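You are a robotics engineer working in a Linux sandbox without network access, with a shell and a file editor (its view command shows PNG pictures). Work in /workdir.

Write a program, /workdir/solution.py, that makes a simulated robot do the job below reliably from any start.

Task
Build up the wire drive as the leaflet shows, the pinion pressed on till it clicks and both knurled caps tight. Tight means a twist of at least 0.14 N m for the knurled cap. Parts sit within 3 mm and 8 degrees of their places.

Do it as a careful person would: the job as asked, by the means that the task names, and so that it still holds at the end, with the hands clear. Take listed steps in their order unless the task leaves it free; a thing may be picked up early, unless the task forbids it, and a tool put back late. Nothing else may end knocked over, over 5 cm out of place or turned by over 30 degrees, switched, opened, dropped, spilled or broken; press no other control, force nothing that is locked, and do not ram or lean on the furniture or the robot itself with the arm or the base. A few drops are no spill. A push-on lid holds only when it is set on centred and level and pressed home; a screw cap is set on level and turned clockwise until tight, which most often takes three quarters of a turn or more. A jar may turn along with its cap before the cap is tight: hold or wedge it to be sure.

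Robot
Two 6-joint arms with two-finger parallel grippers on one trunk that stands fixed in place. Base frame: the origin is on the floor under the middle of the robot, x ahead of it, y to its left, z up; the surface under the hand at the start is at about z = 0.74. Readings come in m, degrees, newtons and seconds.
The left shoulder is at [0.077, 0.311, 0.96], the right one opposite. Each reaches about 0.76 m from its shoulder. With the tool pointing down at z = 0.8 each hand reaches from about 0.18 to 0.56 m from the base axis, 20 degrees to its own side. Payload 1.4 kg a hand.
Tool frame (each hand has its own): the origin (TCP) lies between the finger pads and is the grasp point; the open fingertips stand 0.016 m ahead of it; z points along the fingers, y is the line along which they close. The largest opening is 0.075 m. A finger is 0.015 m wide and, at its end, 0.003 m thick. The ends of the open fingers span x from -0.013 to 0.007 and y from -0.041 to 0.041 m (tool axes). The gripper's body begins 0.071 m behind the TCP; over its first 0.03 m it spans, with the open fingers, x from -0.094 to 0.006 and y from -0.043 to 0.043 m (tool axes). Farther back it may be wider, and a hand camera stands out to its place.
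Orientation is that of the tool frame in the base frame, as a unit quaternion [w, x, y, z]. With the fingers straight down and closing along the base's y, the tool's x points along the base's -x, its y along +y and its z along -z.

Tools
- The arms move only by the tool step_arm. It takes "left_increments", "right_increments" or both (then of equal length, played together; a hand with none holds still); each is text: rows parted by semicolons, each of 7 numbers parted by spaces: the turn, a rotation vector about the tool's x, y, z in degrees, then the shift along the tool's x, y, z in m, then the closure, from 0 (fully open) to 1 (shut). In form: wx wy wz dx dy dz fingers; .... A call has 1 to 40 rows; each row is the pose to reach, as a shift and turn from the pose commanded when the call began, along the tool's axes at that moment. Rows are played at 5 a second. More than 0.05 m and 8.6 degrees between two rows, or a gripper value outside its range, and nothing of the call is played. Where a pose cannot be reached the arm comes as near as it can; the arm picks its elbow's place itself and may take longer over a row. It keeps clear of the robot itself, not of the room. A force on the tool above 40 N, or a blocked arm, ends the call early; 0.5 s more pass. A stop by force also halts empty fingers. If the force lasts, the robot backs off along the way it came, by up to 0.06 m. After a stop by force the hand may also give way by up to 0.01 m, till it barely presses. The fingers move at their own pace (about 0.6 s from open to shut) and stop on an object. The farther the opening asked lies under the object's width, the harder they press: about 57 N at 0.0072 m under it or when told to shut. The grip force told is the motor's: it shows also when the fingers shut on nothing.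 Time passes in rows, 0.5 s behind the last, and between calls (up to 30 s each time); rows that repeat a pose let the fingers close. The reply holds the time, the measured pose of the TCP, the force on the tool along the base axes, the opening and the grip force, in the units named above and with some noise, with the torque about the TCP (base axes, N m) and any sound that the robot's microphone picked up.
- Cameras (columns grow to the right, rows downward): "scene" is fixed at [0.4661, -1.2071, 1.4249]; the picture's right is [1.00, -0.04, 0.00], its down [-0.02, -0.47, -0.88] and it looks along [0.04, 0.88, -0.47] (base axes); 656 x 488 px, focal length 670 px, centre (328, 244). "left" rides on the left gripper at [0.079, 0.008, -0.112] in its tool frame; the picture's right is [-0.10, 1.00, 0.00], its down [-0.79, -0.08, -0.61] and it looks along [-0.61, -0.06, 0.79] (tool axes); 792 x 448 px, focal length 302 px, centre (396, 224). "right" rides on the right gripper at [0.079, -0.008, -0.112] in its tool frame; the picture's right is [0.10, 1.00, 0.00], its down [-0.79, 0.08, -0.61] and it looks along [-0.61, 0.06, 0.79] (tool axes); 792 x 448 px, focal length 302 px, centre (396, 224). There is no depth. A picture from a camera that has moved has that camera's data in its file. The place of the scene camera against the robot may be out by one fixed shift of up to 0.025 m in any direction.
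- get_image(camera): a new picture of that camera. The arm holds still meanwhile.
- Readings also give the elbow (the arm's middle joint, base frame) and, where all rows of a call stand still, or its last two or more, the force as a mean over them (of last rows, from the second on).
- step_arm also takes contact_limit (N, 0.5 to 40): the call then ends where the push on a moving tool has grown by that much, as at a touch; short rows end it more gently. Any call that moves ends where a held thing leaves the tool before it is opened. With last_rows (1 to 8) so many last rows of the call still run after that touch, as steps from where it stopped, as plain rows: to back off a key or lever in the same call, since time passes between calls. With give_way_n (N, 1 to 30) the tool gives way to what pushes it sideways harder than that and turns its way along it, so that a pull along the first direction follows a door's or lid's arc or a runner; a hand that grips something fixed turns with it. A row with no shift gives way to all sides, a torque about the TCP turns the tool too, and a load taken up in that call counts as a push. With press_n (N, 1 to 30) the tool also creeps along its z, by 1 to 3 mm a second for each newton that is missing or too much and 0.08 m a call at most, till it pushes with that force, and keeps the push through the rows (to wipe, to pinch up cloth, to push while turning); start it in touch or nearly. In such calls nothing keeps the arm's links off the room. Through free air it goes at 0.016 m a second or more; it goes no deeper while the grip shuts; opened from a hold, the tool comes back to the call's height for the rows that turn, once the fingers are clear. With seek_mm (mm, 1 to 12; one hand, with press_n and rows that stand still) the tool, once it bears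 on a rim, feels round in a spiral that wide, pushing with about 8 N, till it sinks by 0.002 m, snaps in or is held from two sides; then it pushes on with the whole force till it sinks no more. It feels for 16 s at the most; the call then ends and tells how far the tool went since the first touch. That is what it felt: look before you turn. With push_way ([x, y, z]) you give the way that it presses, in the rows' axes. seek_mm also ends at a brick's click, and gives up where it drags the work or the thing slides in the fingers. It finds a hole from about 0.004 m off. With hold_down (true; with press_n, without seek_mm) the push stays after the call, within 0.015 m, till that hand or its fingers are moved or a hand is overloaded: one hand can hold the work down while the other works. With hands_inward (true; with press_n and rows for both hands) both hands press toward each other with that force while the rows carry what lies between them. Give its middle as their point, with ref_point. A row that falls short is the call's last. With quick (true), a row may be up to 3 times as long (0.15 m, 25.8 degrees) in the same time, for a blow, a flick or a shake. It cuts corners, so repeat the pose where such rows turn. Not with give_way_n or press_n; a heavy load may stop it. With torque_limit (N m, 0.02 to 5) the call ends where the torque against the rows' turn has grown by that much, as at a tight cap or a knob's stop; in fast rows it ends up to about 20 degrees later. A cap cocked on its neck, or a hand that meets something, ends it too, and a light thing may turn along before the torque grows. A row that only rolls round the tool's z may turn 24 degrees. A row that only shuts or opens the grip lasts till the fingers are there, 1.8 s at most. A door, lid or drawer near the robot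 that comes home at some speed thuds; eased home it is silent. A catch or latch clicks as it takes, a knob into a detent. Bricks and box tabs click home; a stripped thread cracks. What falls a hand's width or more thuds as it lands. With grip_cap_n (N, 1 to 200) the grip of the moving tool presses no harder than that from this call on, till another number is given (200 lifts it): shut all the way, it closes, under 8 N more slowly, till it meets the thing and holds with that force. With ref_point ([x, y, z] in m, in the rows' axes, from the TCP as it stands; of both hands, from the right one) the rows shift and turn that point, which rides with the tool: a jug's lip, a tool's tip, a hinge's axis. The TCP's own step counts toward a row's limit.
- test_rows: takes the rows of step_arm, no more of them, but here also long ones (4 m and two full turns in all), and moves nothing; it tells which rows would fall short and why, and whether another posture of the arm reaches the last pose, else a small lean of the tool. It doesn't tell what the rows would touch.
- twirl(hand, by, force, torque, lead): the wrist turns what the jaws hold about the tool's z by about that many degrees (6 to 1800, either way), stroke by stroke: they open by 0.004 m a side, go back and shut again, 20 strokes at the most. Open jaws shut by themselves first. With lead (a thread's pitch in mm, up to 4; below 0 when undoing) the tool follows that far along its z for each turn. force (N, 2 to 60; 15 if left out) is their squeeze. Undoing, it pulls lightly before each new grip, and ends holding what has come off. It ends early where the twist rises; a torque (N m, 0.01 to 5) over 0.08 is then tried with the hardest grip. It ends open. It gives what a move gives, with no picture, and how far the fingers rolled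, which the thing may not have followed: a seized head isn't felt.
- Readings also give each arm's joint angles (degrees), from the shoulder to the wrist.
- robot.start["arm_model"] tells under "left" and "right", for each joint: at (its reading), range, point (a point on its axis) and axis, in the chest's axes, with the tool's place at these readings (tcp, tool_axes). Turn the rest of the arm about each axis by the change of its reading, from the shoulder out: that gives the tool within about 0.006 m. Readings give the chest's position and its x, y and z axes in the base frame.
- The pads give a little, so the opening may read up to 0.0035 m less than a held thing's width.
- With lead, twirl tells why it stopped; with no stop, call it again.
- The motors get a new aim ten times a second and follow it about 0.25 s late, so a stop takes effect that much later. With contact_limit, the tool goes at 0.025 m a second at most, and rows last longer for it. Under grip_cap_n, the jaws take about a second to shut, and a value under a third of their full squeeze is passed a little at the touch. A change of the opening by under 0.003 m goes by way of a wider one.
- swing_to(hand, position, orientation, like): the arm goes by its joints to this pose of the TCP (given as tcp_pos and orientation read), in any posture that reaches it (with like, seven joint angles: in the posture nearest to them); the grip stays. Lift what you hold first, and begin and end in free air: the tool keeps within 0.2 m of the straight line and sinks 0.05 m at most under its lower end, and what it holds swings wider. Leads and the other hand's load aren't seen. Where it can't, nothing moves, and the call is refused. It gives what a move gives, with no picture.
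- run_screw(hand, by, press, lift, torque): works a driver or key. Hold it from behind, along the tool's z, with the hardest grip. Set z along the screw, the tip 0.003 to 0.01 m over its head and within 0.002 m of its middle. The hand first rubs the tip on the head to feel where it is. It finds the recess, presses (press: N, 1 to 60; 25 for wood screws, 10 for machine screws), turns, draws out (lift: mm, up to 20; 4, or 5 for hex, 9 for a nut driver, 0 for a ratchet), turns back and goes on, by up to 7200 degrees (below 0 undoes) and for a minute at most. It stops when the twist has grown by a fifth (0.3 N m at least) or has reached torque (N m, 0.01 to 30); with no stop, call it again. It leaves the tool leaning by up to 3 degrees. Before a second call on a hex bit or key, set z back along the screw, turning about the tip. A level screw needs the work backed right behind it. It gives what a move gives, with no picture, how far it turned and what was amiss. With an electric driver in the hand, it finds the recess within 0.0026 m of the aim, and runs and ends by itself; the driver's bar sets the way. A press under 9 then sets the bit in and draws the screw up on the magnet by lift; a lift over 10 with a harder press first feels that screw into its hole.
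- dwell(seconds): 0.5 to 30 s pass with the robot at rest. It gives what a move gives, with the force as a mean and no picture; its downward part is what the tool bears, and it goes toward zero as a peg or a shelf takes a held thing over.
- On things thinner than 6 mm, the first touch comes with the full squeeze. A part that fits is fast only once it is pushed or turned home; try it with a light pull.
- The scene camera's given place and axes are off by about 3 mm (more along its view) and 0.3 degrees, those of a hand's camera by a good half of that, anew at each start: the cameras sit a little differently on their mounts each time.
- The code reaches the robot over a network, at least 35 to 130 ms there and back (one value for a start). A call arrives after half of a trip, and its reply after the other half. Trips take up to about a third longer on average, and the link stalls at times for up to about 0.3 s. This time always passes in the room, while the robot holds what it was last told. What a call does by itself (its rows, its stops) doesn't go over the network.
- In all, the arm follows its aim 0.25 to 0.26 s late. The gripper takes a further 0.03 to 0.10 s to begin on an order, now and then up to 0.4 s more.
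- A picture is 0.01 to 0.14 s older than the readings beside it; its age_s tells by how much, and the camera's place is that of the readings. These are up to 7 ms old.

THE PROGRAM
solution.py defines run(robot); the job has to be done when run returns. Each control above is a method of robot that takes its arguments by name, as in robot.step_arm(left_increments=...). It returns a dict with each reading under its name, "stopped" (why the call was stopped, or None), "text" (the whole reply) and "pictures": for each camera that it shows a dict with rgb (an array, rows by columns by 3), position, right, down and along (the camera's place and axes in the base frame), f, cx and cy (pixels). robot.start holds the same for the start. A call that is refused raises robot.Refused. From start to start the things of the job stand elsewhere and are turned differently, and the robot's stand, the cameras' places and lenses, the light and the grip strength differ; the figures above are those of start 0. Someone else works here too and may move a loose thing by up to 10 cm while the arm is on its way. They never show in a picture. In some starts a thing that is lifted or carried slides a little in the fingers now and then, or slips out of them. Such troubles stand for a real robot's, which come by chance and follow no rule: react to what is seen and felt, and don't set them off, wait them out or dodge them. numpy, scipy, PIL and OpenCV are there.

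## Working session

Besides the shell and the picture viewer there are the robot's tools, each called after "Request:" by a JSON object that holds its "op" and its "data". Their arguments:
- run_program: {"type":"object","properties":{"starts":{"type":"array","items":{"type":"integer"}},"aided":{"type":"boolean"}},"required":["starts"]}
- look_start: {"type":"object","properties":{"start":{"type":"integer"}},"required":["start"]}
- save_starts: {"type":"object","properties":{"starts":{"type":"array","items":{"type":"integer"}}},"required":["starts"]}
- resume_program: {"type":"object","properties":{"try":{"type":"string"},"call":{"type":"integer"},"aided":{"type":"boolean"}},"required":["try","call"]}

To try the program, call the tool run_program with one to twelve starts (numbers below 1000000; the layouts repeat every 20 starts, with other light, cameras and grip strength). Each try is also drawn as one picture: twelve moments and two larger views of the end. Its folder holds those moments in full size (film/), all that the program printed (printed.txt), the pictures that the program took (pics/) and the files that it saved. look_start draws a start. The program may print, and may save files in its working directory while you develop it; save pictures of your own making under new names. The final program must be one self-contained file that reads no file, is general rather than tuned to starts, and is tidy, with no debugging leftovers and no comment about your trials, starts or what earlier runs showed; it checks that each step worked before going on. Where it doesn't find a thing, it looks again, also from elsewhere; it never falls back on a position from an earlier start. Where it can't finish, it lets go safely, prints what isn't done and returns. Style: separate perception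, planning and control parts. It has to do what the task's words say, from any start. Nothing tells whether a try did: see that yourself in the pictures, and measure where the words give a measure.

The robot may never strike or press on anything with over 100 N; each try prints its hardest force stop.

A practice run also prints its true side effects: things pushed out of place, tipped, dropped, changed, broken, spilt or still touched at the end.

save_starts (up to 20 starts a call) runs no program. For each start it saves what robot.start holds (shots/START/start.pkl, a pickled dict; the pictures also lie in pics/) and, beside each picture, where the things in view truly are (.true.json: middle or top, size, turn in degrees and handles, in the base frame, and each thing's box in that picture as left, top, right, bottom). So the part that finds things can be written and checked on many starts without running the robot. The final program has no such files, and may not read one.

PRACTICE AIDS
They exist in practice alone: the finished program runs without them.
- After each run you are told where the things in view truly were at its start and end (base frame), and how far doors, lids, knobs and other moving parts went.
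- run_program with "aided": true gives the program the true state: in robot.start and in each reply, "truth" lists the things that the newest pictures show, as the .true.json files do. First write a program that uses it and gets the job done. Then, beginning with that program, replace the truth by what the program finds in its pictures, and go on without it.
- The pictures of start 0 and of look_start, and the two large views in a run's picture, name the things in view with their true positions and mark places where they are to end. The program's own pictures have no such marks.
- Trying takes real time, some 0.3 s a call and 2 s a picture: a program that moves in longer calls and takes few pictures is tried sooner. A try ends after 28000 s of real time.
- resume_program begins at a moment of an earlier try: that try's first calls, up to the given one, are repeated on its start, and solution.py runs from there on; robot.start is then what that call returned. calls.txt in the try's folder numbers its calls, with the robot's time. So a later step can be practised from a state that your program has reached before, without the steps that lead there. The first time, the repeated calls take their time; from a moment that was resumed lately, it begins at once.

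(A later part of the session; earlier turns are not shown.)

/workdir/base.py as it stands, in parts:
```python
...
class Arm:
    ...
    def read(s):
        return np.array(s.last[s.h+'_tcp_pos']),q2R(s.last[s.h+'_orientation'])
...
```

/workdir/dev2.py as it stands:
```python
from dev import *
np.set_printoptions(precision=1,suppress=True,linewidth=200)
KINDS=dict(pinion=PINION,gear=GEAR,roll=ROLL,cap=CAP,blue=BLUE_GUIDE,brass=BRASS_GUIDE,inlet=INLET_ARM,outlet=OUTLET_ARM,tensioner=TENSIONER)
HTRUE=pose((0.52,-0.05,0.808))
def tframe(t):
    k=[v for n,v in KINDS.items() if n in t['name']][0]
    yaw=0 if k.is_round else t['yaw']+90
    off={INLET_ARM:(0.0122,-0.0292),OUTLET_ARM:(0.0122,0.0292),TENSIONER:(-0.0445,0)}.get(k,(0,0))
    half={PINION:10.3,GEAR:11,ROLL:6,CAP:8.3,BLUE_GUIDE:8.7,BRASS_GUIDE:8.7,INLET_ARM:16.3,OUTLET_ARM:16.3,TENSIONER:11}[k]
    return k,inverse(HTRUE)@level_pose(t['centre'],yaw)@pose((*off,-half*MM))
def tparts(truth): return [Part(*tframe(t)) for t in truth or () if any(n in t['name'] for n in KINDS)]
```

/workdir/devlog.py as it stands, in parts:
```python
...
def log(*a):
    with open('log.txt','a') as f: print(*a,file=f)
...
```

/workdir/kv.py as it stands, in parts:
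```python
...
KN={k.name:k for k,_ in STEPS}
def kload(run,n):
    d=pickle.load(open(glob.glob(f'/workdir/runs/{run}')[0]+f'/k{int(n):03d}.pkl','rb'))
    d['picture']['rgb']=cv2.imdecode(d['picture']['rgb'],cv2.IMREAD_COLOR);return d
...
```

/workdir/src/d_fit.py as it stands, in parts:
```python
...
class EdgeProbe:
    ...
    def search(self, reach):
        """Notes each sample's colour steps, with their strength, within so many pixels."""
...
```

View /workdir/runs/018_start0/film.png

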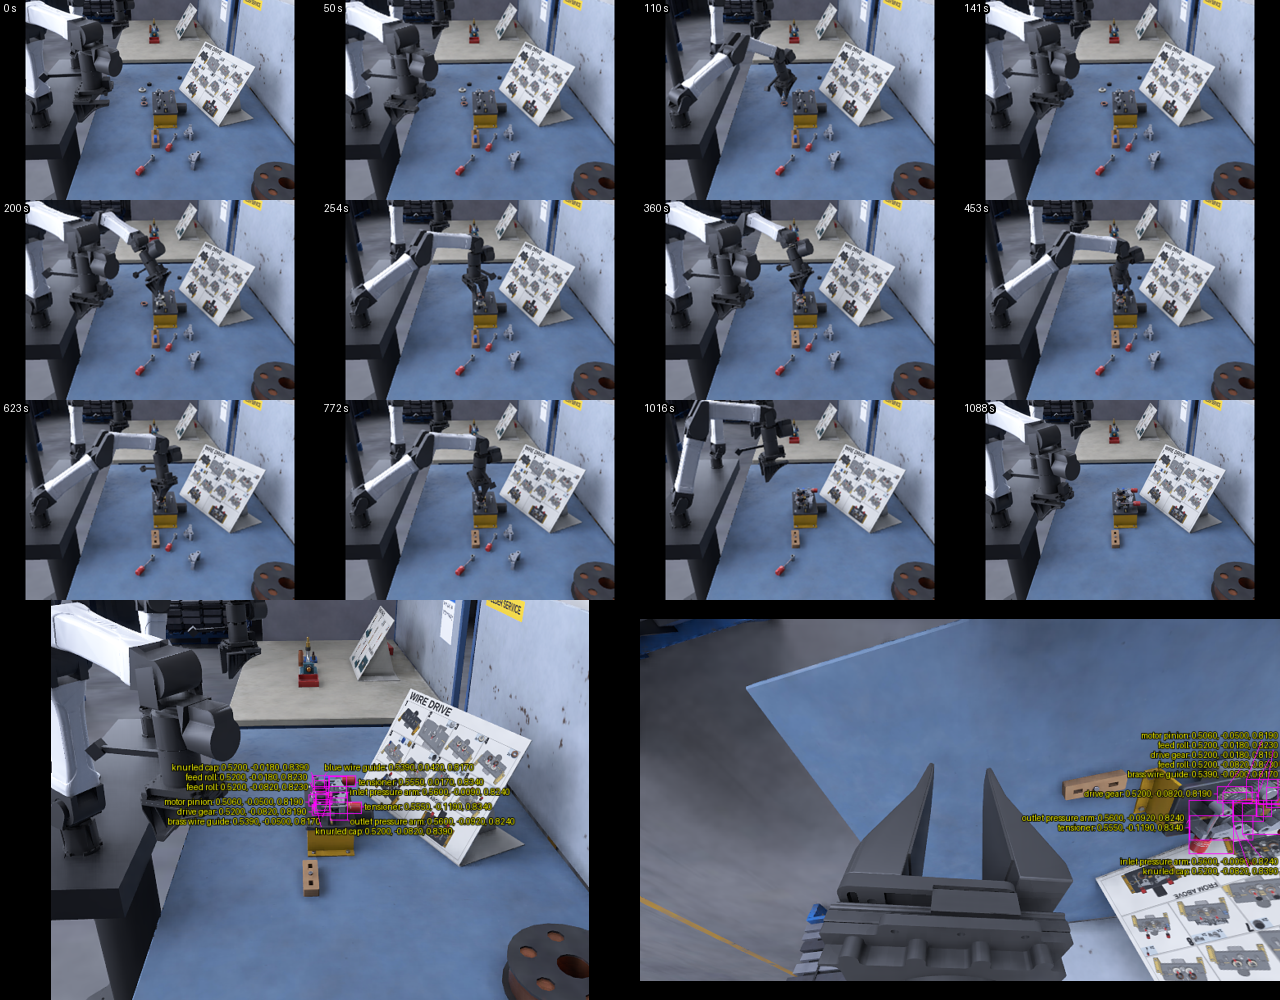

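```bash
cd /workdir; for r in 018_start0 018_start3 018_start8; do echo == $r; grep -E "STEP|TROUBLE|STROKE|SLID|gone|END|Error" runs/$r/log.txt | cut -c1-190; done
```

```text
== 018_start0
STEP pinion right hold 0 0 20 yaws 50 30 from [-82.2 154.7 -68. ] to [-14.   0.   0.] cost 4 call 25 t=72 cpu=54
STEP drive gear left hold 0 0 25 yaws -21 -40 from [  2.8 231.5 -68. ] to [ 0. 32.  0.] cost 5 call 51 t=134 cpu=66
STEP drive gear left hold 0 0 35 yaws -10 -40 from [-91.5 267.4 -68. ] to [  0. -32.   0.] cost 7 call 71 t=170 cpu=73
STEP feed roll left hold 0 0 25 yaws -20 -60 from [ 69.7 227.9 -68. ] to [ 0. 32.  9.] cost 6 call 90 t=200 cpu=80
STEP feed roll right hold 0 0 0 yaws 130 120 from [-78.7  93.7 -68. ] to [  0. -32.   9.] cost 4 call 109 t=228 cpu=87
STEP blue wire guide right hold 0 0 35 yaws 3 0 from [ -29.7 -244.1  -50.5] to [18.8 92.   0. ] cost 9 call 133 t=266 cpu=94
STEP brass wire guide right hold 2 90 30 yaws -5 0 from [ -32.  -185.3  -50.5] to [18.8  0.   0. ] cost 12 call 152 t=298 cpu=102
STEP knurled cap left hold 0 0 25 yaws 0 -40 from [-49.7 334.5 -68. ] to [ 0.  32.  22.6] cost 5 call 175 t=330 cpu=111
STROKE right 138 call 194 t=362 cpu=119
STEP knurled cap left hold 0 0 35 yaws 10 -40 from [133.5 426.9 -68. ] to [  0.  -32.   22.6] cost 7 call 247 t=519 cpu=122
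STROKE right 162 call 273 t=560 cpu=131
TROUBLE the cap is not tight call 334 t=729 cpu=134
STROKE right 162 call 334 t=729 cpu=135
STEP inlet pressure arm right hold 2 42 30 yaws -10 0 from [ 118.5 -215.8  -68. ] to [52. 13.  0.] cost 14 call 394 t=818 cpu=137
  held 0.69 0.79 202 [0.2 0.8 -0.3|1.0 1.0 -1.6] [0.6 1.0 -0.9|0.3 1.0 -4.1] SLID TRUE [ 0.3 -1.9  2.6] yaw -15 tilt 1
STEP outlet pressure arm right hold 0 0 25 yaws -21 0 from [ 127.5 -339.6  -68. ] to [ 52. -13.   0.] cost 16 call 418 t=852 cpu=144
  gone outlet pressure arm [ 127.5 -339.6  -68. ] 0.00
TROUBLE the part is no longer where it was call 420 t=857 cpu=146
STEP outlet pressure arm right hold 1 78 30 yaws -31 0 from [ 117.3 -264.8  -68. ] to [ 52. -13.   0.] cost 10 call 420 t=857 cpu=146
STEP tensioner right hold 1 40 25 yaws -124 0 from [ -45.4 -340.   -68. ] to [-10.  68.  15.] cost 16 call 444 t=893 cpu=159
  gone tensioner [ -45.4 -340.   -68. ] 0.10
TROUBLE the part is no longer where it was call 446 t=905 cpu=160
STEP tensioner right hold 0 180 0 yaws -113 -60 from [  53.2 -203.1  -68. ] to [-140. -100.  -68.] cost 15 call 446 t=905 cpu=164
STEP tensioner left hold 0 0 30 yaws -60 0 from [-137.3  -98.7  -68. ] to [-10.  68.  15.] cost 8 call 460 t=934 cpu=168
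TROUBLE the fingers missed the part call 467 t=955 cpu=171
STEP tensioner left hold 0 0 30 yaws -59 0 from [-138.  -105.3  -68. ] to [-10.  68.  15.] cost 8 call 467 t=955 cpu=172
  held 0.44 0.71 76 [-0.2 0.1 0.3|0.1 0.3 0.1] [-1.5 1.1 1.6|-1.6 3.5 0.7] SLID TRUE [ 1.4  0.5 -1.7] yaw -59 tilt 5
STEP tensioner right hold 1 40 8 yaws -124 0 from [ -45.6 -340.1  -68. ] to [-10. -68.  15.] cost 12 call 513 t=1031 cpu=191
TROUBLE the part slipped out of the fingers call 522 t=1046 cpu=193
STEP tensioner right hold 1 40 8 yaws -127 0 from [ -33.1 -317.   -68. ] to [-10. -68.  15.] cost 12 call 526 t=1052 cpu=194
END call 548 t=1088 cpu=200
== 018_start3
STEP pinion right hold 0 0 25 yaws 50 30 from [-85.3 175.3 -68. ] to [-14.   0.   0.] cost 5 call 25 t=72 cpu=53
STEP drive gear left hold 0 0 25 yaws -20 -40 from [ 23.7 167.9 -68. ] to [ 0. 32.  0.] cost 5 call 68 t=152 cpu=71
STEP drive gear right hold 0 0 30 yaws 60 30 from [-134.2  237.6  -68. ] to [  0. -32.   0.] cost 6 call 88 t=187 cpu=78
STEP feed roll left hold 0 0 25 yaws -10 -60 from [ 47.9 266.9 -68. ] to [ 0. 32.  9.] cost 6 call 112 t=229 cpu=89
STEP feed roll left hold 0 0 30 yaws -20 -40 from [106.8 183.  -68. ] to [  0. -32.   9.] cost 6 call 136 t=267 cpu=98
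STEP blue wire guide right hold 0 0 35 yaws -3 0 from [ -30.3 -245.7  -50.5] to [18.8 92.   0. ] cost 9 call 157 t=297 cpu=105
STEP brass wire guide right hold 2 90 35 yaws -3 0 from [ -30.  -184.6  -50.5] to [18.8  0.   0. ] cost 13 call 177 t=333 cpu=115
STEP knurled cap left hold 0 0 25 yaws 0 -40 from [ 24.9 352.5 -68. ] to [ 0.  32.  22.6] cost 5 call 217 t=387 cpu=131
STROKE right 132 call 236 t=418 cpu=138
STEP knurled cap left hold 0 0 30 yaws -10 -40 from [-44.2 290.7 -68. ] to [  0.  -32.   22.6] cost 7 call 301 t=586 cpu=142
STROKE right 156 call 320 t=616 cpu=148
TROUBLE the cap is not tight call 381 t=784 cpu=151
STROKE right 156 call 381 t=784 cpu=152
TROUBLE the cap is not tight call 441 t=868 cpu=154
STROKE right 156 call 441 t=868 cpu=155
TROUBLE the cap is not tight call 501 t=953 cpu=158
STROKE right 156 call 501 t=953 cpu=159
TROUBLE the cap is not tight call 561 t=1037 cpu=162
STROKE right 156 call 561 t=1037 cpu=162
TROUBLE the cap is not tight call 621 t=1124 cpu=165
STROKE right 156 call 621 t=1124 cpu=166
TROUBLE the cap is not tight call 681 t=1209 cpu=169
STROKE right 156 call 681 t=1209 cpu=170
STEP inlet pressure arm right hold 2 42 30 yaws 13 0 from [  70.4 -244.7  -68. ] to [52. 13.  0.] cost 15 call 725 t=1272 cpu=172
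  held 0.40 0.76 214 [-0.1 0.5 0.9|-0.2 -0.0 0.2] [0.1 1.5 0.1|-0.1 1.2 -6.4] SLID TRUE [ 1.1 -1.6  3.5] yaw 6 tilt 1
STEP outlet pressure arm right hold 0 0 44 yaws 20 0 from [ 189.1 -256.7  -68. ] to [ 52. -13.   0.] cost 31 call 749 t=1307 cpu=184
TROUBLE the fingers missed the part call 755 t=1321 cpu=186
STEP outlet pressure arm right hold 0 0 44 yaws 20 0 from [ 188.2 -255.8  -68. ] to [ 52. -13.   0.] cost 30 call 755 t=1321 cpu=187
TROUBLE the fingers missed the part call 761 t=1332 cpu=190
STEP outlet pressure arm right hold 0 0 44 yaws 20 0 from [ 188.  -258.1  -68. ] to [ 52. -13.   0.] cost 30 call 761 t=1332 cpu=190
STEP tensioner right hold 0 0 35 yaws -62 0 from [-126.  -199.9  -68. ] to [-10.  68.  15.] cost 12 call 785 t=1364 cpu=199
STEP tensioner right hold 0 0 20 yaws -105 0 from [  54.9 -296.7  -68. ] to [-10. -68.  15.] cost 11 call 808 t=1396 cpu=207
  held 0.43 0.81 85 [-0.1 -0.0 -0.3|-0.4 0.3 0.2] [-1.2 -3.5 -0.6|-1.4 1.0 0.3] SLID TRUE [1.9 1.3 1.9] yaw -105 tilt 0
END call 832 t=1435 cpu=214
== 018_start8
  gone knurled cap [ 32.7 176.2 -68. ] 0.01
STEP pinion right hold 0 0 20 yaws 50 30 from [-81.8 162.5 -68. ] to [-14.   0.   0.] cost 4 call 25 t=74 cpu=57
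STEP drive gear left hold 0 0 25 yaws 0 -30 from [-72.6 335.5 -68. ] to [ 0. 32.  0.] cost 6 call 46 t=133 cpu=68
STEP drive gear left hold 0 0 35 yaws -10 -40 from [ 43.7 219.1 -68. ] to [  0. -32.   0.] cost 7 call 68 t=169 cpu=74
STEP feed roll right hold 0 0 20 yaws 20 40 from [-87.2  61.1 -68. ] to [ 0. 32.  9.] cost 5 call 91 t=202 cpu=82
STEP feed roll left hold 0 0 35 yaws 0 -40 from [109.2 305.7 -68. ] to [  0. -32.   9.] cost 7 call 111 t=238 cpu=90
  held 0.39 0.68 185 [-0.3 0.1 -0.3|0.4 0.4 -0.0] [-0.0 -0.0 -1.6|-0.2 -0.1 0.1] SLID TRUE [ 0.7 -0.3 -0.6] yaw -28 tilt 1
STEP blue wire guide right hold 0 0 35 yaws -1 0 from [ -29.8 -246.2  -50.5] to [18.8 92.   0. ] cost 9 call 133 t=275 cpu=98
STEP brass wire guide right hold 2 90 35 yaws 5 0 from [ -31.6 -185.   -50.5] to [18.8  0.   0. ] cost 13 call 155 t=312 cpu=107
  held 0.59 0.87 28 [0.0 -0.0 -0.3|-0.0 -0.1 0.2] [0.2 0.8 -0.8|2.3 -1.5 2.1] SLID TRUE [ 0.4 -2.6 -0.2] yaw 2 tilt 1
  held 0.70 0.87 39 [0.0 -0.0 0.1|-0.1 0.1 -0.0] [0.0 -2.5 1.2|-4.3 1.1 -1.8] SLID TRUE [ 0.2  1.4 -0.8] yaw -2 tilt 3
  held 0.58 0.83 25 [-0.1 -0.0 -0.1|0.0 0.1 0.2] [-0.2 3.4 -1.3|3.7 0.6 0.9] SLID TRUE [ 1.1 -2.9  0.6] yaw 0 tilt 2
  held 0.71 0.86 44 [-0.5 -0.0 0.2|-0.0 0.1 -0.1] [-0.3 -4.9 2.3|-5.5 0.5 -0.2] SLID TRUE [ 0.1  3.  -0.7] yaw -1 tilt 2
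TROUBLE the part does not go onto its seat call 214 t=394 cpu=129
  held 0.66 0.80 50 [0.7 0.0 -0.3|0.1 -0.4 0.2] [0.3 5.1 -1.9|5.3 -0.7 0.8] SLID TRUE [ 0.1 -1.9  0.9] yaw 1 tilt 6
STEP brass wire guide right hold 2 90 30 yaws 2 0 from [ -29.6 -185.5  -50.5] to [18.8  0.   0. ] cost 13 call 236 t=420 cpu=133
  held 0.54 0.85 30 [0.1 -0.2 -0.5|-0.0 -0.1 0.2] [0.2 0.0 -1.0|0.9 -1.3 1.9] SLID TRUE [ 0.3 -1.8  1.3] yaw 2 tilt 1
STEP knurled cap left hold 0 0 25 yaws 10 -40 from [-58.3 406.2 -68. ] to [ 0.  32.  22.6] cost 6 call 260 t=454 cpu=145
  gone knurled cap [-58.3 406.2 -68. ] 0.00
TROUBLE the part is no longer where it was call 263 t=464 cpu=147
STEP knurled cap left hold 0 0 25 yaws 10 -40 from [-19.3 444.6 -68. ] to [ 0.  32.  22.6] cost 6 call 263 t=464 cpu=148
STROKE right 132 call 281 t=491 cpu=155
STEP knurled cap left hold 0 0 35 yaws 0 -40 from [ 53.7 324.9 -68. ] to [  0.  -32.   22.6] cost 7 call 338 t=653 cpu=159
STROKE right 162 call 357 t=686 cpu=166
STEP inlet pressure arm right hold 0 0 44 yaws -27 0 from [ 177.6 -246.8  -68. ] to [52. 13.  0.] cost 25 call 406 t=840 cpu=169
STEP outlet pressure arm right hold 1 78 35 yaws -39 0 from [ 110.  -225.7  -68. ] to [ 52. -13.   0.] cost 11 call 430 t=878 cpu=178
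STEP tensioner right hold 0 0 35 yaws -56 0 from [-193.4 -183.2  -68. ] to [-10.  68.  15.] cost 12 call 450 t=910 cpu=188
  gone tensioner [-193.4 -183.2  -68. ] 0.09
TROUBLE the part is no longer where it was call 452 t=919 cpu=189
STEP tensioner right hold 0 0 35 yaws -95 0 from [ -54.5 -302.4  -68. ] to [-10.  68.  15.] cost 12 call 452 t=919 cpu=190
STEP tensioner right hold 0 0 20 yaws -57 0 from [-192.4 -185.2  -68. ] to [-10. -68.  15.] cost 10 call 481 t=966 cpu=201
END call 505 t=1004 cpu=208
```

```bash
cd /workdir && python - <<'E'
import re
for r in ('018_start0','018_start3','018_start8'):
    L=open(f'runs/{r}/log.txt').read().split('\n');print(r)
    on=False;o=[]
    for l in L:
        if l.startswith('STROKE'): on=True;o=[l[:18]]
        elif on and (l.startswith('STEP') or l.startswith('TROUBLE')): on=False;print(' '.join(o)[:900])
        elif on and 'rows' in l:
            n=int(l.split()[2]);T=re.search(r'T \[(.*?)\]',l).group(1).split()[-1]
            if 'torque_limit' in l: o.append('s%s%s'%(T,'!' if 'torque' in l.split('gap')[1] or 'twist' in l.split('gap')[1] else ''))
            elif prev and 'grip_cap' in prev: o.append('TEST(%s)'%T)
        elif on and 'inspect' in l: o.append(l[9:58])
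        prev=l
E
awk '/STROKE right 156 call 381/,/call 441/' runs/018_start3/log.txt | head -24 | cut -c1-250
```

```text
018_start0
STROKE right 138 c  0.86 0.90 86 [0.3 1.1 -0.5|-0.2 0.1 -0.0] [-0.1  s5. s4. s3. s7. s4. s6. s5. s7. s5. s5. s-21.! TEST(42.)  0.82 0.81 86 [0.2 0.1 -0.4|0.0 0.2 0.0] [0.1 -0.
STROKE right 162 c  0.71 0.75 89 [-0.4 0.3 -0.9|-0.1 -0.2 -0.1] [-0. s5. s3. s5. s3. s5. s5. s2. s6. s-16.! TEST(28.) s-20.! TEST(25.) s-24.! TEST(28.)  0.69 0.79 65 [0.1 -0.4 -0.8|-0.4 -0.2 -0.0] [0.2
STROKE right 162 c  0.67 0.74 63 [-0.8 -0.0 0.7|0.2 0.1 -0.0] [-2.1  s-24.! TEST(23.) s-22.! TEST(29.) s-22.! TEST(28.) s-18.! TEST(15.) s-13.! TEST(25.) s-22.! TEST(25.) s-19.! TEST(33.)  0.74 0.78 88 [0.1 -0.4 -0.2|-0.0 0.1 -0.0] [0.0 
018_start3
STROKE right 132 c  0.84 0.87 87 [0.5 0.9 -0.5|-0.1 0.2 0.0] [0.2 2. s5. s5. s7. s2. s3. s5. s4. s5. s6. s3. s19. s-15.! TEST(25.) s-26.! TEST(39.)  0.76 0.78 87 [0.2 -0.1 -0.2|0.2 0.0 -0.0] [0.9 2
STROKE right 156 c  0.73 0.74 90 [-0.1 0.4 -0.3|-0.2 -0.0 0.0] [-0.5 s1. s3. s8. s-1. s3. s3. s1. s1. s1. s-17.! TEST(20.) s-15.! TEST(23.) s-20.!  0.75 0.82 90 [0.0 -0.3 -0.3|-0.1 0.2 -0.0] [0.0 
STROKE right 156 c  0.73 0.78 89 [-0.1 0.1 -0.5|-0.3 -0.2 0.1] [-0.1 s-22.! TEST(21.) s-27.! TEST(23.) s-20.! TEST(22.) s-19.! TEST(22.) s-21.! TEST(19.) s-19.! TEST(26.) s-15.! TEST(24.)  0.67 0.79 90 [0.0 -0.6 -0.2|-0.2 0.0 0.0] [0.9 3
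STROKE right 156 c  0.41 0.79 62 [-0.3 0.2 0.2|-0.0 -0.2 -0.0] [-1.7 s-25.! TEST(18.) s-20.! TEST(19.) s-21.! TEST(22.) s-21.! TEST(24.) s-19.! TEST(25.) s-20.! TEST(21.) s-16.! TEST(25.)  0.68 0.73 81 [0.1 -0.4 -0.1|-0.2 0.2 0.0] [-0.1 
STROKE right 156 c  0.75 0.81 90 [-0.2 0.2 -0.3|-0.2 0.1 0.0] [-0.5  s-19.! TEST(30.) s-19.! TEST(26.) s-19.! TEST(21.) s-23.! TEST(21.) s-25.! TEST(25.) s-19.! TEST(22.) s-18.! TEST(25.)  0.63 0.78 84 [0.1 -0.6 0.1|-0.0 0.1 -0.0] [0.9 2
STROKE right 156 c  0.73 0.78 62 [-1.8 -0.3 -0.2|-0.5 -0.2 0.1] [-1. s-18.! TEST(27.) s-12.! TEST(23.) s-19.! TEST(29.) s-19.! TEST(29.) s-23.! TEST(22.) s-20.! TEST(21.) s-18.! TEST(28.)  0.67 0.81 90 [0.0 -0.7 -0.1|-0.0 0.1 0.0] [0.6 2
STROKE right 156 c  0.75 0.77 62 [-1.6 -0.2 -0.1|-0.4 -0.2 0.0] [-1. s-21.! TEST(25.) s-24.! TEST(24.) s-16.! TEST(22.) s-18.! TEST(18.) s-25.! TEST(30.) s-23.! TEST(21.) s-21.! TEST(25.)  0.64 0.78 77 [0.1 -0.4 -0.3|-0.1 -0.1 -0.0] [1.2
STROKE right 156 c  0.61 0.78 62 [-1.5 0.1 -0.4|-0.4 -0.2 -0.1] [-2. s-12.! TEST(31.) s-18.! TEST(28.) s-17.! TEST(19.) s-17.! TEST(20.) s-19.! TEST(33.)  0.66 0.76 90 [0.3 -0.2 -0.3|-0.1 0.0 0.0] [0.6 1
018_start8
STROKE right 132 c  0.84 0.87 85 [0.3 1.0 -0.9|0.0 0.1 0.0] [-0.1 2. s4. s6. s5. s3. s4. s4. s5. s5. s6. s4. s12. s-23.! TEST(36.)  0.68 0.74 87 [0.2 -0.1 -0.3|0.1 0.1 0.0] [1.3 3.
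STROKE right 162 c  0.64 0.71 88 [-0.3 0.4 -0.1|-0.0 0.2 -0.0] [-1.3 s4. s6. s3. s5. s6. s4. s5. s5. s15. s-23.! TEST(33.)  0.77 0.80 89 [0.1 -0.5 -0.3|0.1 0.3 0.1] [-0.1 -
STROKE right 156 call 381 t=784 cpu=152
    r rows 5  miss [0.2 0.3 1.7] F [-2.6 -1.6 -0.3] T [ 0.  1. -1.] gap 33.9 
  housing 0.80 354 [0.6 -0.9 0.4|-0.2 -0.1 0.1]
  pic 104 call 383 t=787 cpu=152
  inspect 0.73 0.78 89 [-0.1 0.1 -0.5|-0.3 -0.2 0.1] [-0.1 -0.1 -1.0|-2.8 -0.1 0.0] TRUE [-0.   0.3  0.4] yaw -47 tilt 0
    r rows 8  miss [-1.6 -1.  -2.9] F [3.6 0.9 0.6] T [-5.  2. -1.] gap 33.9 
    r rows 1 {'grip_cap_n': 28} miss [-0.6 -0.6 -2.1] F [-1.5 -0.7  0.3] T [ 1. -4.  0.] gap 25.3 
    r rows 25 {'torque_limit': 0.25} miss [-0.1 -8.4 -4.3] F [-2.6 -0.6 -0.5] T [  4.   9. -22.] gap 25.3 stopped in row 3 (right hand): the torque grew by the amount asked; the commanded pose is now the measured one
    r rows 1  miss [ 0.8 -0.1  1.5] F [-1.5 -1.5 -0.8] T [ 3. -2. -5.] gap 34.0 
    r rows 2  miss [-0.2 -1.1 -0.3] F [3.3 2.1 0.3] T [-5. -1. -2.] gap 34.0 
    r rows 1 {'grip_cap_n': 28} miss [-0.8  0.1 -1.7] F [1.7 0.8 0.1] T [-5.  4. -1.] gap 24.8 
    r rows 12  miss [-0.4  0.7 -1.6] F [2.9 0.4 0. ] T [ 6. -4. 21.] gap 24.8 
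    r rows 1  miss [-1.   1.2 -1.3] F [2.8 1.4 0.1] T [ 0.  4. -1.] gap 33.8 
    r rows 4  miss [0.7 0.2 1.4] F [2.3 0.3 0.9] T [-1.  3. -4.] gap 33.8 
    r rows 1 {'grip_cap_n': 28} miss [-1.   0.7  0.6] F [-4.9 -1.3  0.2] T [  5. -17.  -2.] gap 24.7 
    r rows 25 {'torque_limit': 0.25} miss [ 0.2 -6.4 -0.2] F [-4.  -1.1 -0.2] T [  0.   5. -27.] gap 24.8 stopped in row 3 (right hand): the torque grew by the amount asked; the commanded pose is now the measured one
    r rows 1  miss [ 0.8 -0.2  0.4] F [-3.5 -0.5 -0.3] T [ 0.  1. -2.] gap 33.9 
    r rows 1  miss [ 0.4 -0.   1. ] F [-3.5 -1.8 -0.2] T [ 0. -4.  0.] gap 33.9 
    r rows 1 {'grip_cap_n': 28} miss [-1.   0.1 -0.9] F [ 0.2  0.4 -0.4] T [-1.  0. -1.] gap 25.1 
    r rows 12  miss [-0.5  1.3 -0.3] F [4.2 1.1 1.4] T [ 2.  4. 23.] gap 25.1 
    r rows 1  miss [0.1 0.9 0.8] F [-2.3 -0.5  0.4] T [ 3. -1. -2.] gap 34.0 
    r rows 4  miss [ 0.2 -0.4  1.4] F [-0.6 -0.1  0.1] T [ 1. -4. -1.] gap 34.0 
    r rows 1 {'grip_cap_n': 28} miss [-1.  -0.1 -1.9] F [-6.2 -2.2 -0.6] T [  6. -18.  -4.] gap 24.8 
    r rows 25 {'torque_limit': 0.25} miss [-0.2 -8.2 -2.7] F [-5.6 -2.5  0.2] T [  5. -19. -20.] gap 25.1 stopped in row 3 (right hand): the torque grew by the amount asked; the commanded pose is now the measured one
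```

```bash
cd /workdir && awk '/STEP brass/,/STEP knurled/' runs/018_start8/log.txt | grep -E "pic|held|aligned|entered|down|locate" | cut -c1-150 | head -60
```

```text
  pic 60 call 157 t=319 cpu=108
  locate 0.85 39 [-0.1 0.5 -0.1|-0.0 -0.1 -0.0] TRUE [ 0.6  0.2 -0.1] yaw 0 tilt 0
  pic 61 call 159 t=324 cpu=112
  locate 0.82 40 [0.1 1.0 0.4|0.0 -0.0 -0.3] TRUE [ 0.4 -0.8 -0.6] yaw 0 tilt 0
  pic 62 call 162 t=328 cpu=112
  held 0.59 0.87 28 [0.0 -0.0 -0.3|-0.0 -0.1 0.2] [0.2 0.8 -0.8|2.3 -1.5 2.1] SLID TRUE [ 0.4 -2.6 -0.2] yaw 2 tilt 1
  pic 63 call 165 t=333 cpu=113
  held 0.69 0.79 47 [-0.3 -0.1 0.1|-0.0 0.1 -0.1] [-0.4 -1.8 1.0|-4.0 1.4 -2.4]  TRUE [ 0.  -1.1  1.2] yaw -1 tilt 3
  pic 64 call 167 t=336 cpu=114
  held 0.68 0.79 34 [-0.1 0.1 0.2|0.0 0.1 -0.1] [-0.1 0.0 0.4|0.2 0.9 -1.9]  TRUE [ 0.8 -0.9  0.8] yaw -2 tilt 3
  aligned [-0.3 -0.1 8.5|-0.1 0.3 -0.1]
  pic 65 call 169 t=338 cpu=115
  held 0.73 0.78 28 [0.0 -0.1 -0.1|0.0 0.0 -0.0] [0.0 -1.8 0.6|-0.0 0.7 -0.4]  TRUE [ 0.  -0.9  0.9] yaw -2 tilt 3
  entered [-0.8 -0.1 6.4|0.2 0.2 -0.2]
  pic 66 call 172 t=342 cpu=116
  held 0.70 0.87 39 [0.0 -0.0 0.1|-0.1 0.1 -0.0] [0.0 -2.5 1.2|-4.3 1.1 -1.8] SLID TRUE [ 0.2  1.4 -0.8] yaw -2 tilt 3
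  aligned [0.3 -0.4 13.1|-4.0 1.1 -1.8]
  pic 67 call 174 t=344 cpu=117
  held 0.71 0.73 30 [-0.1 -0.1 -0.2|-0.0 0.0 0.1] [-0.1 -0.9 0.1|-0.5 -0.1 0.6]  TRUE [ 0.4  1.5 -0.2] yaw 0 tilt 2
  aligned [-1.9 1.5 8.5|-0.5 0.6 -0.3]
  pic 68 call 176 t=346 cpu=117
  held 0.77 0.79 34 [0.1 -0.0 0.2|-0.0 -0.1 -0.1] [0.2 -1.7 0.9|-3.0 -0.2 0.1]  TRUE [-0.1  0.6 -0.5] yaw 0 tilt 2
  aligned [-0.4 0.4 10.8|-0.5 0.3 -0.4]
  pic 69 call 178 t=349 cpu=118
  held 0.63 0.80 25 [-0.8 0.1 -0.0|-0.0 0.3 0.1] [-0.9 3.2 -1.0|1.4 1.6 -0.4]  TRUE [ 0.5  0.6 -0.1] yaw 0 tilt 3
  entered [-1.3 0.4 7.4|0.8 0.8 -0.5]
  pic 70 call 181 t=352 cpu=119
  held 0.58 0.83 25 [-0.1 -0.0 -0.1|0.0 0.1 0.2] [-0.2 3.4 -1.3|3.7 0.6 0.9] SLID TRUE [ 1.1 -2.9  0.6] yaw 0 tilt 2
  aligned [-1.9 3.9 6.7|3.7 1.2 0.9]
  pic 71 call 183 t=355 cpu=119
  held 0.69 0.84 33 [0.7 -0.0 0.2|0.0 -0.2 0.2] [0.7 -4.7 2.1|-5.0 -0.8 1.2]  TRUE [ 0.4 -2.4  0.9] yaw -1 tilt 1
  aligned [-0.2 1.4 12.4|0.4 -0.1 0.4]
  pic 72 call 185 t=357 cpu=120
  held 0.72 0.88 29 [0.1 -0.1 0.0|0.0 0.0 0.0] [-0.0 -4.6 1.8|-0.5 -0.1 0.2]  TRUE [-0.1 -1.7  1.3] yaw -1 tilt 1
  aligned [-1.7 0.7 11.0|0.4 0.1 0.4]
  pic 73 call 187 t=359 cpu=121
  held 0.70 0.79 27 [0.0 -0.1 -0.1|0.0 0.0 0.0] [-0.0 -3.6 1.4|-1.2 -0.5 0.3]  TRUE [ 0.3 -1.3  0.7] yaw -1 tilt 1
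  entered [-2.1 1.3 6.6|0.8 -0.1 0.0]
  pic 74 call 190 t=363 cpu=121
  held 0.71 0.86 44 [-0.5 -0.0 0.2|-0.0 0.1 -0.1] [-0.3 -4.9 2.3|-5.5 0.5 -0.2] SLID TRUE [ 0.1  3.  -0.7] yaw -1 tilt 2
  aligned [-0.1 -3.0 14.0|-5.2 0.5 -0.4]
  pic 75 call 192 t=365 cpu=122
  held 0.78 0.79 37 [0.1 -0.1 0.1|-0.0 -0.2 0.0] [0.1 -1.6 0.6|-1.7 -0.5 0.3]  TRUE [ 0.5  2.6 -1.2] yaw -1 tilt 3
  aligned [-0.5 0.4 8.5|-0.5 0.0 -0.2]
  pic 76 call 194 t=368 cpu=123
  held 0.71 0.73 35 [-0.0 -0.1 -0.0|-0.0 0.0 0.0] [-0.6 2.3 -0.6|2.2 1.6 -1.6]  TRUE [ 0.5  2.6 -0.9] yaw -1 tilt 5
  entered [0.7 0.4 8.2|0.6 -0.0 -0.2]
  pic 77 call 197 t=371 cpu=123
  held 0.65 0.67 35 [-0.1 -0.1 -0.1|-0.0 0.0 0.0] [-0.2 -1.0 0.2|0.9 0.6 -0.4]  TRUE [ 0.1  3.3 -1. ] yaw -1 tilt 4
  aligned [-1.6 -0.9 9.3|0.0 0.5 -0.0]
  pic 78 call 199 t=374 cpu=124
  held 0.75 0.77 38 [0.1 -0.0 0.1|0.0 -0.2 0.0] [0.2 -0.9 0.4|-1.1 -0.5 0.4]  TRUE [-0.   2.6 -1.6] yaw -1 tilt 4
  aligned [-0.5 -0.2 10.9|0.1 0.1 0.1]
  pic 79 call 201 t=376 cpu=125
  held 0.73 0.77 40 [-0.0 -0.0 0.0|-0.0 -0.1 -0.0] [-0.3 1.7 -0.6|1.8 0.2 0.2]  TRUE [ 0.5  2.7 -0.8] yaw -1 tilt 5
  entered [0.7 4.3 9.1|1.3 -0.6 0.0]
  pic 80 call 204 t=380 cpu=125
  held 0.71 0.79 33 [-0.0 -0.1 -0.1|-0.0 0.0 -0.0] [-0.5 3.3 -1.1|0.5 1.0 -1.2]  TRUE [ 0.2  3.2 -1. ] yaw -1 tilt 4
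  aligned [-2.7 3.4 11.3|0.3 0.3 -0.1]
  pic 81 call 206 t=382 cpu=126
```

```bash
cd /workdir && sed -i 's/^def kload/def kload/' kv.py && python kv.py 018_start8 61 62 63 64 65 66 52 54 55 -o -s4
```

```text
(no output)
```

View /workdir/v/a.png

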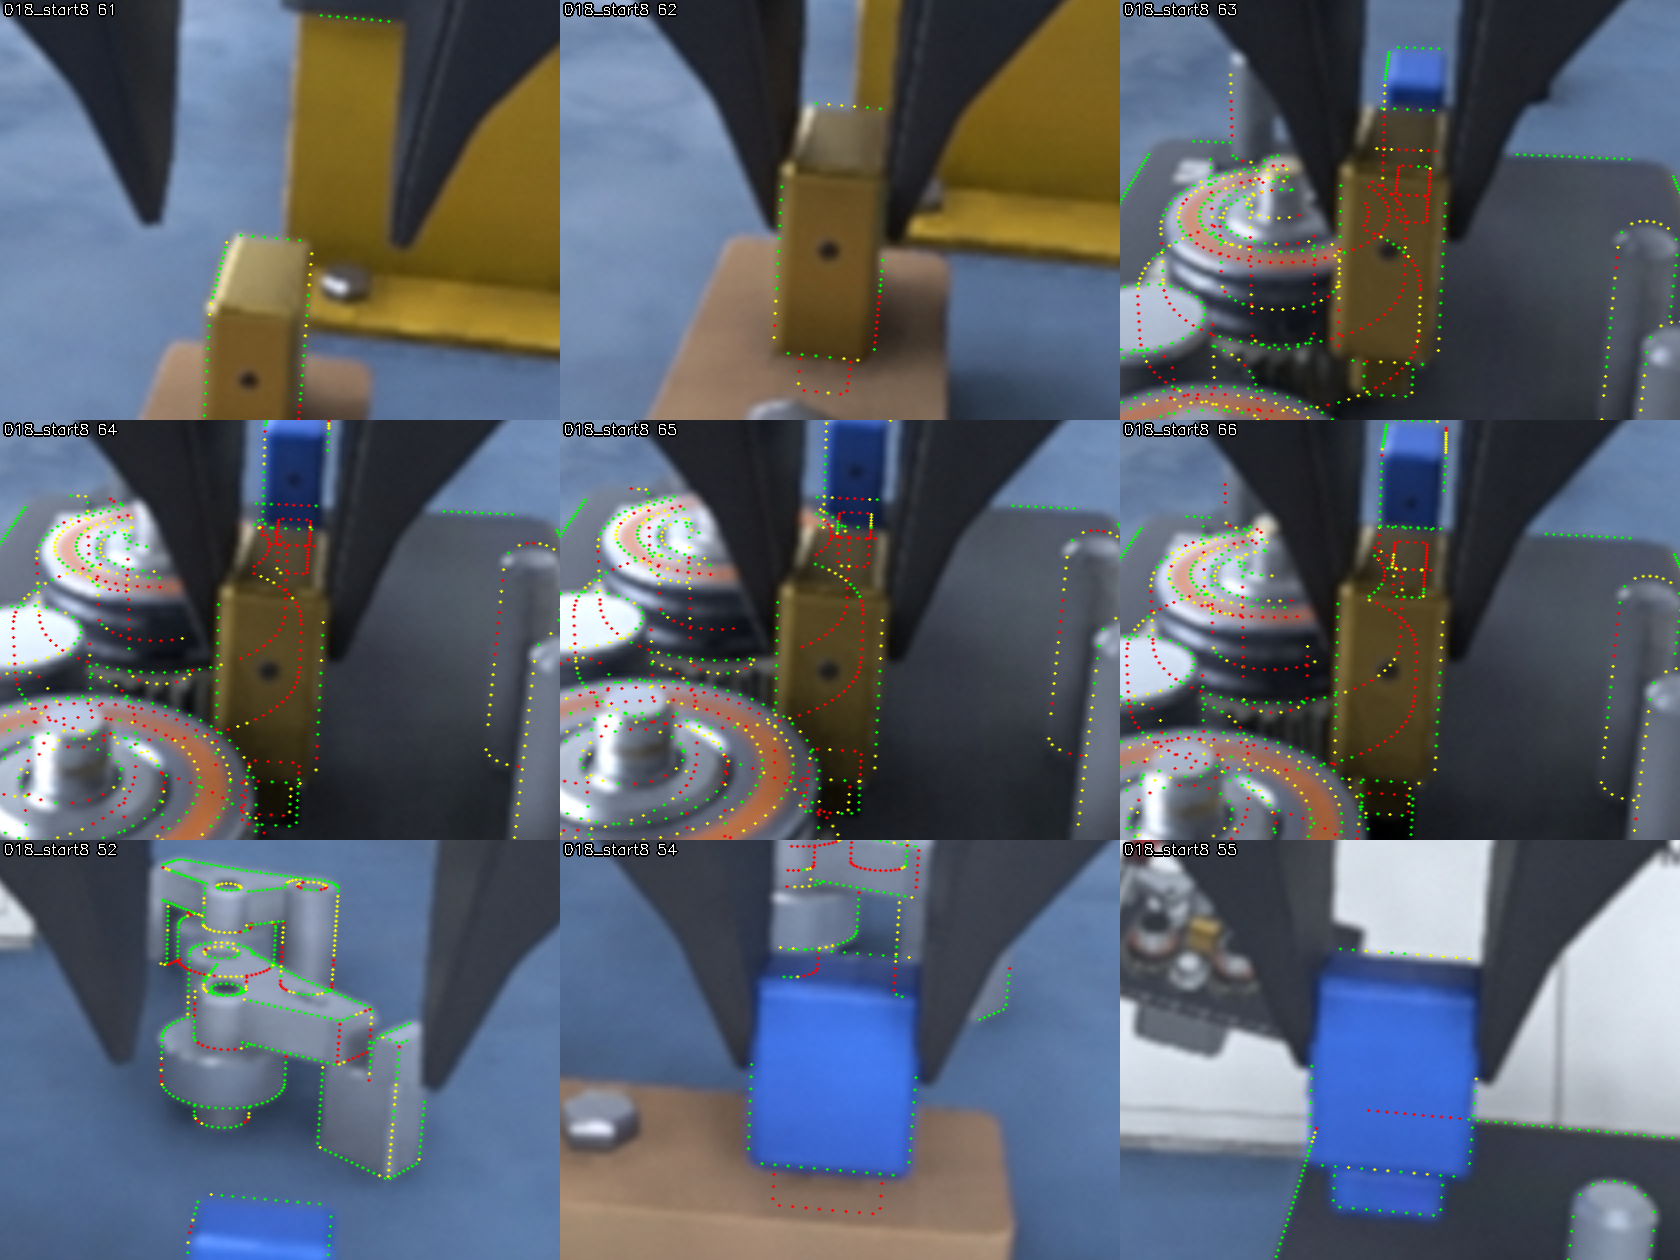

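```bash
cd /workdir && awk '/STEP tensioner/,/call 513/' runs/018_start0/log.txt | grep -vE "rows|housing" | cut -c1-170 | head -70; echo; awk '/STEP outlet/,/call 785/' runs/018_start3/log.txt | cut -c1-200 | head -34
```

```text
STEP tensioner right hold 1 40 25 yaws -124 0 from [ -45.4 -340.   -68. ] to [-10.  68.  15.] cost 16 call 444 t=893 cpu=159
  pic 110 call 446 t=905 cpu=159
  gone tensioner [ -45.4 -340.   -68. ] 0.10
TROUBLE the part is no longer where it was call 446 t=905 cpu=160
STEP tensioner right hold 0 180 0 yaws -113 -60 from [  53.2 -203.1  -68. ] to [-140. -100.  -68.] cost 15 call 446 t=905 cpu=164
  pic 111 call 448 t=916 cpu=164
  locate 0.82 173 [-0.3 0.5 -1.5|-0.1 0.0 -0.1] TRUE [ 1.2 -1.8  1.5] yaw -114 tilt 0
  pic 112 call 450 t=918 cpu=165
  locate 0.85 181 [0.3 0.5 -2.1|-0.2 0.1 0.0] TRUE [ 0.9 -2.3  2.1] yaw -114 tilt 0
  at grip [1.7 0.7 2.0|0.2 -0.2 -0.0]
  pic 113 call 453 t=922 cpu=166
  held 0.83 0.84 95 [0.3 -0.2 -0.4|-0.3 0.1 -0.5] [0.3 -0.2 -0.7|-0.6 0.2 -0.6]  TRUE [ 0.4 -2.7  2.3] yaw -114 tilt 0
  pic 114 call 456 t=928 cpu=167
  held 0.71 0.74 97 [0.3 0.3 -0.2|-0.0 -0.0 -0.2] [0.7 0.4 -2.7|-1.2 -0.7 -0.5]  TRUE [-1.2 -0.  -0.3] yaw -60 tilt 0
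STEP tensioner left hold 0 0 30 yaws -60 0 from [-137.3  -98.7  -68. ] to [-10.  68.  15.] cost 8 call 460 t=934 cpu=168
  pic 115 call 463 t=947 cpu=169
  locate 0.83 149 [0.8 -6.0 2.3|-0.4 -0.1 0.8] TRUE [-1.7  5.3 -2.3] yaw -60 tilt 0
  pic 116 call 465 t=950 cpu=171
  locate 0.81 137 [-1.5 -0.6 2.2|-0.3 -0.0 -0.1] TRUE [-0.3  5.9 -2.2] yaw -60 tilt 0
  at grip [4.0 2.3 0.3|0.2 -0.0 0.0]
TROUBLE the fingers missed the part call 467 t=955 cpu=171
STEP tensioner left hold 0 0 30 yaws -59 0 from [-138.  -105.3  -68. ] to [-10.  68.  15.] cost 8 call 467 t=955 cpu=172
  pic 117 call 469 t=957 cpu=173
  locate 0.81 153 [0.1 -0.3 2.5|-0.5 -0.1 -0.1] TRUE [-0.4  6.2 -2.5] yaw -60 tilt 0
  pic 118 call 471 t=960 cpu=175
  locate 0.81 149 [0.3 1.6 1.9|-0.3 0.0 0.2] TRUE [-0.6  4.6 -1.9] yaw -60 tilt 0
  at grip [2.5 2.1 -0.1|0.3 -0.1 0.1]
  pic 119 call 474 t=964 cpu=175
  held 0.44 0.71 76 [-0.2 0.1 0.3|0.1 0.3 0.1] [-1.5 1.1 1.6|-1.6 3.5 0.7] SLID TRUE [ 1.4  0.5 -1.7] yaw -59 tilt 5
  pic 120 call 477 t=970 cpu=176
  held 0.73 0.79 78 [-0.2 -0.1 -0.0|-0.5 0.0 0.1] [0.0 -0.3 -0.2|-1.7 -0.1 0.2]  TRUE [ 0.7 -0.2 -1. ] yaw -1 tilt 2
  pic 121 call 479 t=973 cpu=177
  held 0.75 0.80 79 [0.1 -0.1 0.0|-0.5 -0.0 -0.0] [0.3 -0.2 -0.2|-1.4 -0.0 0.2]  TRUE [ 0.2  0.1 -1.8] yaw -1 tilt 2
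  aligned [0.6 3.6 21.8|-0.1 0.6 0.0]
  pic 122 call 481 t=975 cpu=178
  held 0.73 0.78 78 [0.0 -0.1 -0.1|-0.4 -0.0 0.0] [0.4 -0.2 -0.5|-1.2 -0.0 0.0]  TRUE [ 0.1  0.3 -0.5] yaw -1 tilt 2
  aligned [0.7 1.5 24.5|-0.5 0.2 -0.1]
  pic 123 call 483 t=977 cpu=179
  held 0.77 0.80 78 [0.0 -0.1 0.0|-0.4 -0.0 0.0] [0.2 -0.1 -0.1|-0.9 0.1 0.0]  TRUE [ 0.6  0.5 -1.6] yaw -1 tilt 1
  aligned [0.2 2.2 23.6|-0.2 0.4 0.2]
  pic 124 call 485 t=980 cpu=180
  held 0.83 0.83 78 [-0.1 -0.0 0.1|-0.4 0.0 0.0] [-0.2 -0.1 0.1|-0.7 0.1 -0.2]  TRUE [ 0.9  0.6 -1.5] yaw -1 tilt 1
  entered [-0.4 0.2 15.5|-0.7 0.4 0.0]
  down [0.3 0.3 0.3|-0.5 0.6 0.1]
  pic 125 call 490 t=986 cpu=180
  inspect 0.85 0.88 110 [0.0 -0.2 0.6|-0.7 0.9 -0.9] [-0.8 -0.2 1.6|-1.3 1.4 -0.8] TRUE [ 0.5 -0.2 -0. ] yaw -1 tilt 2
  pic 126 call 492 t=990 cpu=181
  pic 127 call 494 t=993 cpu=182
  pic 128 call 496 t=997 cpu=183
  pic 129 call 498 t=1001 cpu=184
  pic 130 call 500 t=1004 cpu=185
  pic 131 call 502 t=1008 cpu=186
  pic 132 call 505 t=1016 cpu=187
  pic 133 call 507 t=1020 cpu=188
  pic 134 call 509 t=1023 cpu=188
  pic 135 call 511 t=1028 cpu=189
  pic 136 call 513 t=1031 cpu=190
STEP tensioner right hold 1 40 8 yaws -124 0 from [ -45.6 -340.1  -68. ] to [-10. -68.  15.] cost 12 call 513 t=1031 cpu=191
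STEP tensioner right hold 1 40 8 yaws -127 0 from [ -33.1 -317.   -68. ] to [-10. -68.  15.] cost 12 call 526 t=1052 cpu=194
  pic 141 call 528 t=1058 cpu=195
  locate 0.63 130 [-1.1 0.7 -0.6|-0.0 -0.1 -0.8] TRUE [ 2.6 -1.6  0.6] yaw -128 tilt 0
  pic 142 call 530 t=1060 cpu=196
  locate 0.67 109 [0.3 0.3 -0.9|-0.1 -0.1 0.0] TRUE [ 2.3 -1.9  0.9] yaw -128 tilt 0
  at grip [0.3 0.4 1.8|0.2 -0.1 -0.1]
  pic 143 call 533 t=1063 cpu=196
  held 0.70 0.68 84 [-0.3 0.3 -0.3|-0.2 0.0 0.3] [-0.3 0.2 -0.4|-0.4 -0.1 0.3]  TRUE [ 1.8 -1.1  1.5] yaw -127 tilt 0
  pic 144 call 536 t=1070 cpu=197
  held 0.82 0.83 86 [-0.1 0.1 -0.2|-0.1 0.1 0.1] [0.3 0.4 -0.8|-0.3 -0.0 -0.0]  TRUE [ 0.6  0.3 -0.5] yaw 0 tilt 1
  pic 145 call 538 t=1072 cpu=198
  held 0.76 0.77 86 [0.1 0.1 -0.1|-0.0 -0.0 0.0] [0.4 0.3 -0.6|-0.1 -0.2 -0.1]  TRUE [ 1.8  0.1 -1.9] yaw 0 tilt 1

STEP outlet pressure arm right hold 0 0 44 yaws 20 0 from [ 189.1 -256.7  -68. ] to [ 52. -13.   0.] cost 31 call 749 t=1307 cpu=184
    r rows 15  miss [1.6 1.7 2.1] F [-1.2 -0.2  0.5] T [-5.  2. -1.] gap 63.1 
  housing 0.00 0 [0.0 0.0 0.0|0.0 0.0 0.0]
  pic 125 call 751 t=1314 cpu=184
  locate 0.77 334 [-0.0 -0.0 -5.4|0.1 0.3 -0.0] TRUE [1.5 0.4 5.1] yaw 20 tilt 0
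    r rows 4  miss [0.3 1.9 1.5] F [-4.6 -0.1  0.7] T [0. 3. 1.] gap 63.1 
  housing 0.00 0 [0.0 0.0 0.0|0.0 0.0 0.0]
  pic 126 call 753 t=1317 cpu=185
  locate 0.74 327 [0.3 1.9 -5.5|0.1 0.3 0.1] TRUE [ 1.2 -1.6  5.2] yaw 20 tilt 0
    r rows 7 {'contact_limit': 15} miss [4.4 1.  2.8] F [-6.3  0.9  0.4] T [ 0. -1.  2.] gap 63.1 
  at grip [4.3 0.9 2.7|0.1 -1.0 0.4]
    r rows 6  miss [ 2.   1.4 -2.4] F [ 5.  -0.5 -0.2] T [-1.  2. -1.] gap 63.1 
TROUBLE the fingers missed the part call 755 t=1321 cpu=186
STEP outlet pressure arm right hold 0 0 44 yaws 20 0 from [ 188.2 -255.8  -68. ] to [ 52. -13.   0.] cost 30 call 755 t=1321 cpu=187
    r rows 5  miss [ 0.6  1.4 -2.6] F [ 4.3 -0.2 -0.4] T [1. 4. 0.] gap 63.1 
  housing 0.00 0 [0.0 0.0 0.0|0.0 0.0 0.0]
  pic 127 call 757 t=1325 cpu=188
  locate 0.78 330 [-0.0 -0.0 -3.5|0.1 0.2 -0.0] TRUE [1.  1.8 3.2] yaw 20 tilt 0
    r rows 4  miss [1.6 1.8 1.5] F [-4.1  0.2  0.9] T [-1. -1.  3.] gap 63.1 
  housing 0.00 0 [0.0 0.0 0.0|0.0 0.0 0.0]
  pic 128 call 759 t=1327 cpu=189
  locate 0.74 330 [-0.5 1.0 -5.4|0.1 0.3 -0.0] TRUE [1.4 0.7 5.1] yaw 20 tilt 0
    r rows 7 {'contact_limit': 15} miss [3.4 1.4 3.2] F [-1.9  0.4  0.2] T [3. 3. 2.] gap 63.1 
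  at grip [3.4 1.3 3.2|0.3 -0.7 0.5]
    r rows 6  miss [ 1.1  0.9 -2.5] F [ 1.6  0.  -0.9] T [-2. -3. -5.] gap 63.1 
TROUBLE the fingers missed the part call 761 t=1332 cpu=190
STEP outlet pressure arm right hold 0 0 44 yaws 20 0 from [ 188.  -258.1  -68. ] to [ 52. -13.   0.] cost 30 call 761 t=1332 cpu=190
    r rows 5  miss [ 2.5  1.3 -1.5] F [ 3.8  0.3 -0.2] T [ 1.  1. -2.] gap 63.1 
  housing 0.00 0 [0.0 0.0 0.0|0.0 0.0 0.0]
  pic 129 call 763 t=1334 cpu=190
  locate 0.78 331 [0.0 0.0 -4.1|0.0 0.2 -0.0] TRUE [1.3 1.2 3.8] yaw 19 tilt 0
    r rows 4  miss [3.  0.2 3.2] F [-5.3  0.3  0.4] T [ 1. -1.  4.] gap 63.1 
  housing 0.00 0 [0.0 0.0 0.0|0.0 0.0 0.0]
  pic 130 call 765 t=1336 cpu=191
```

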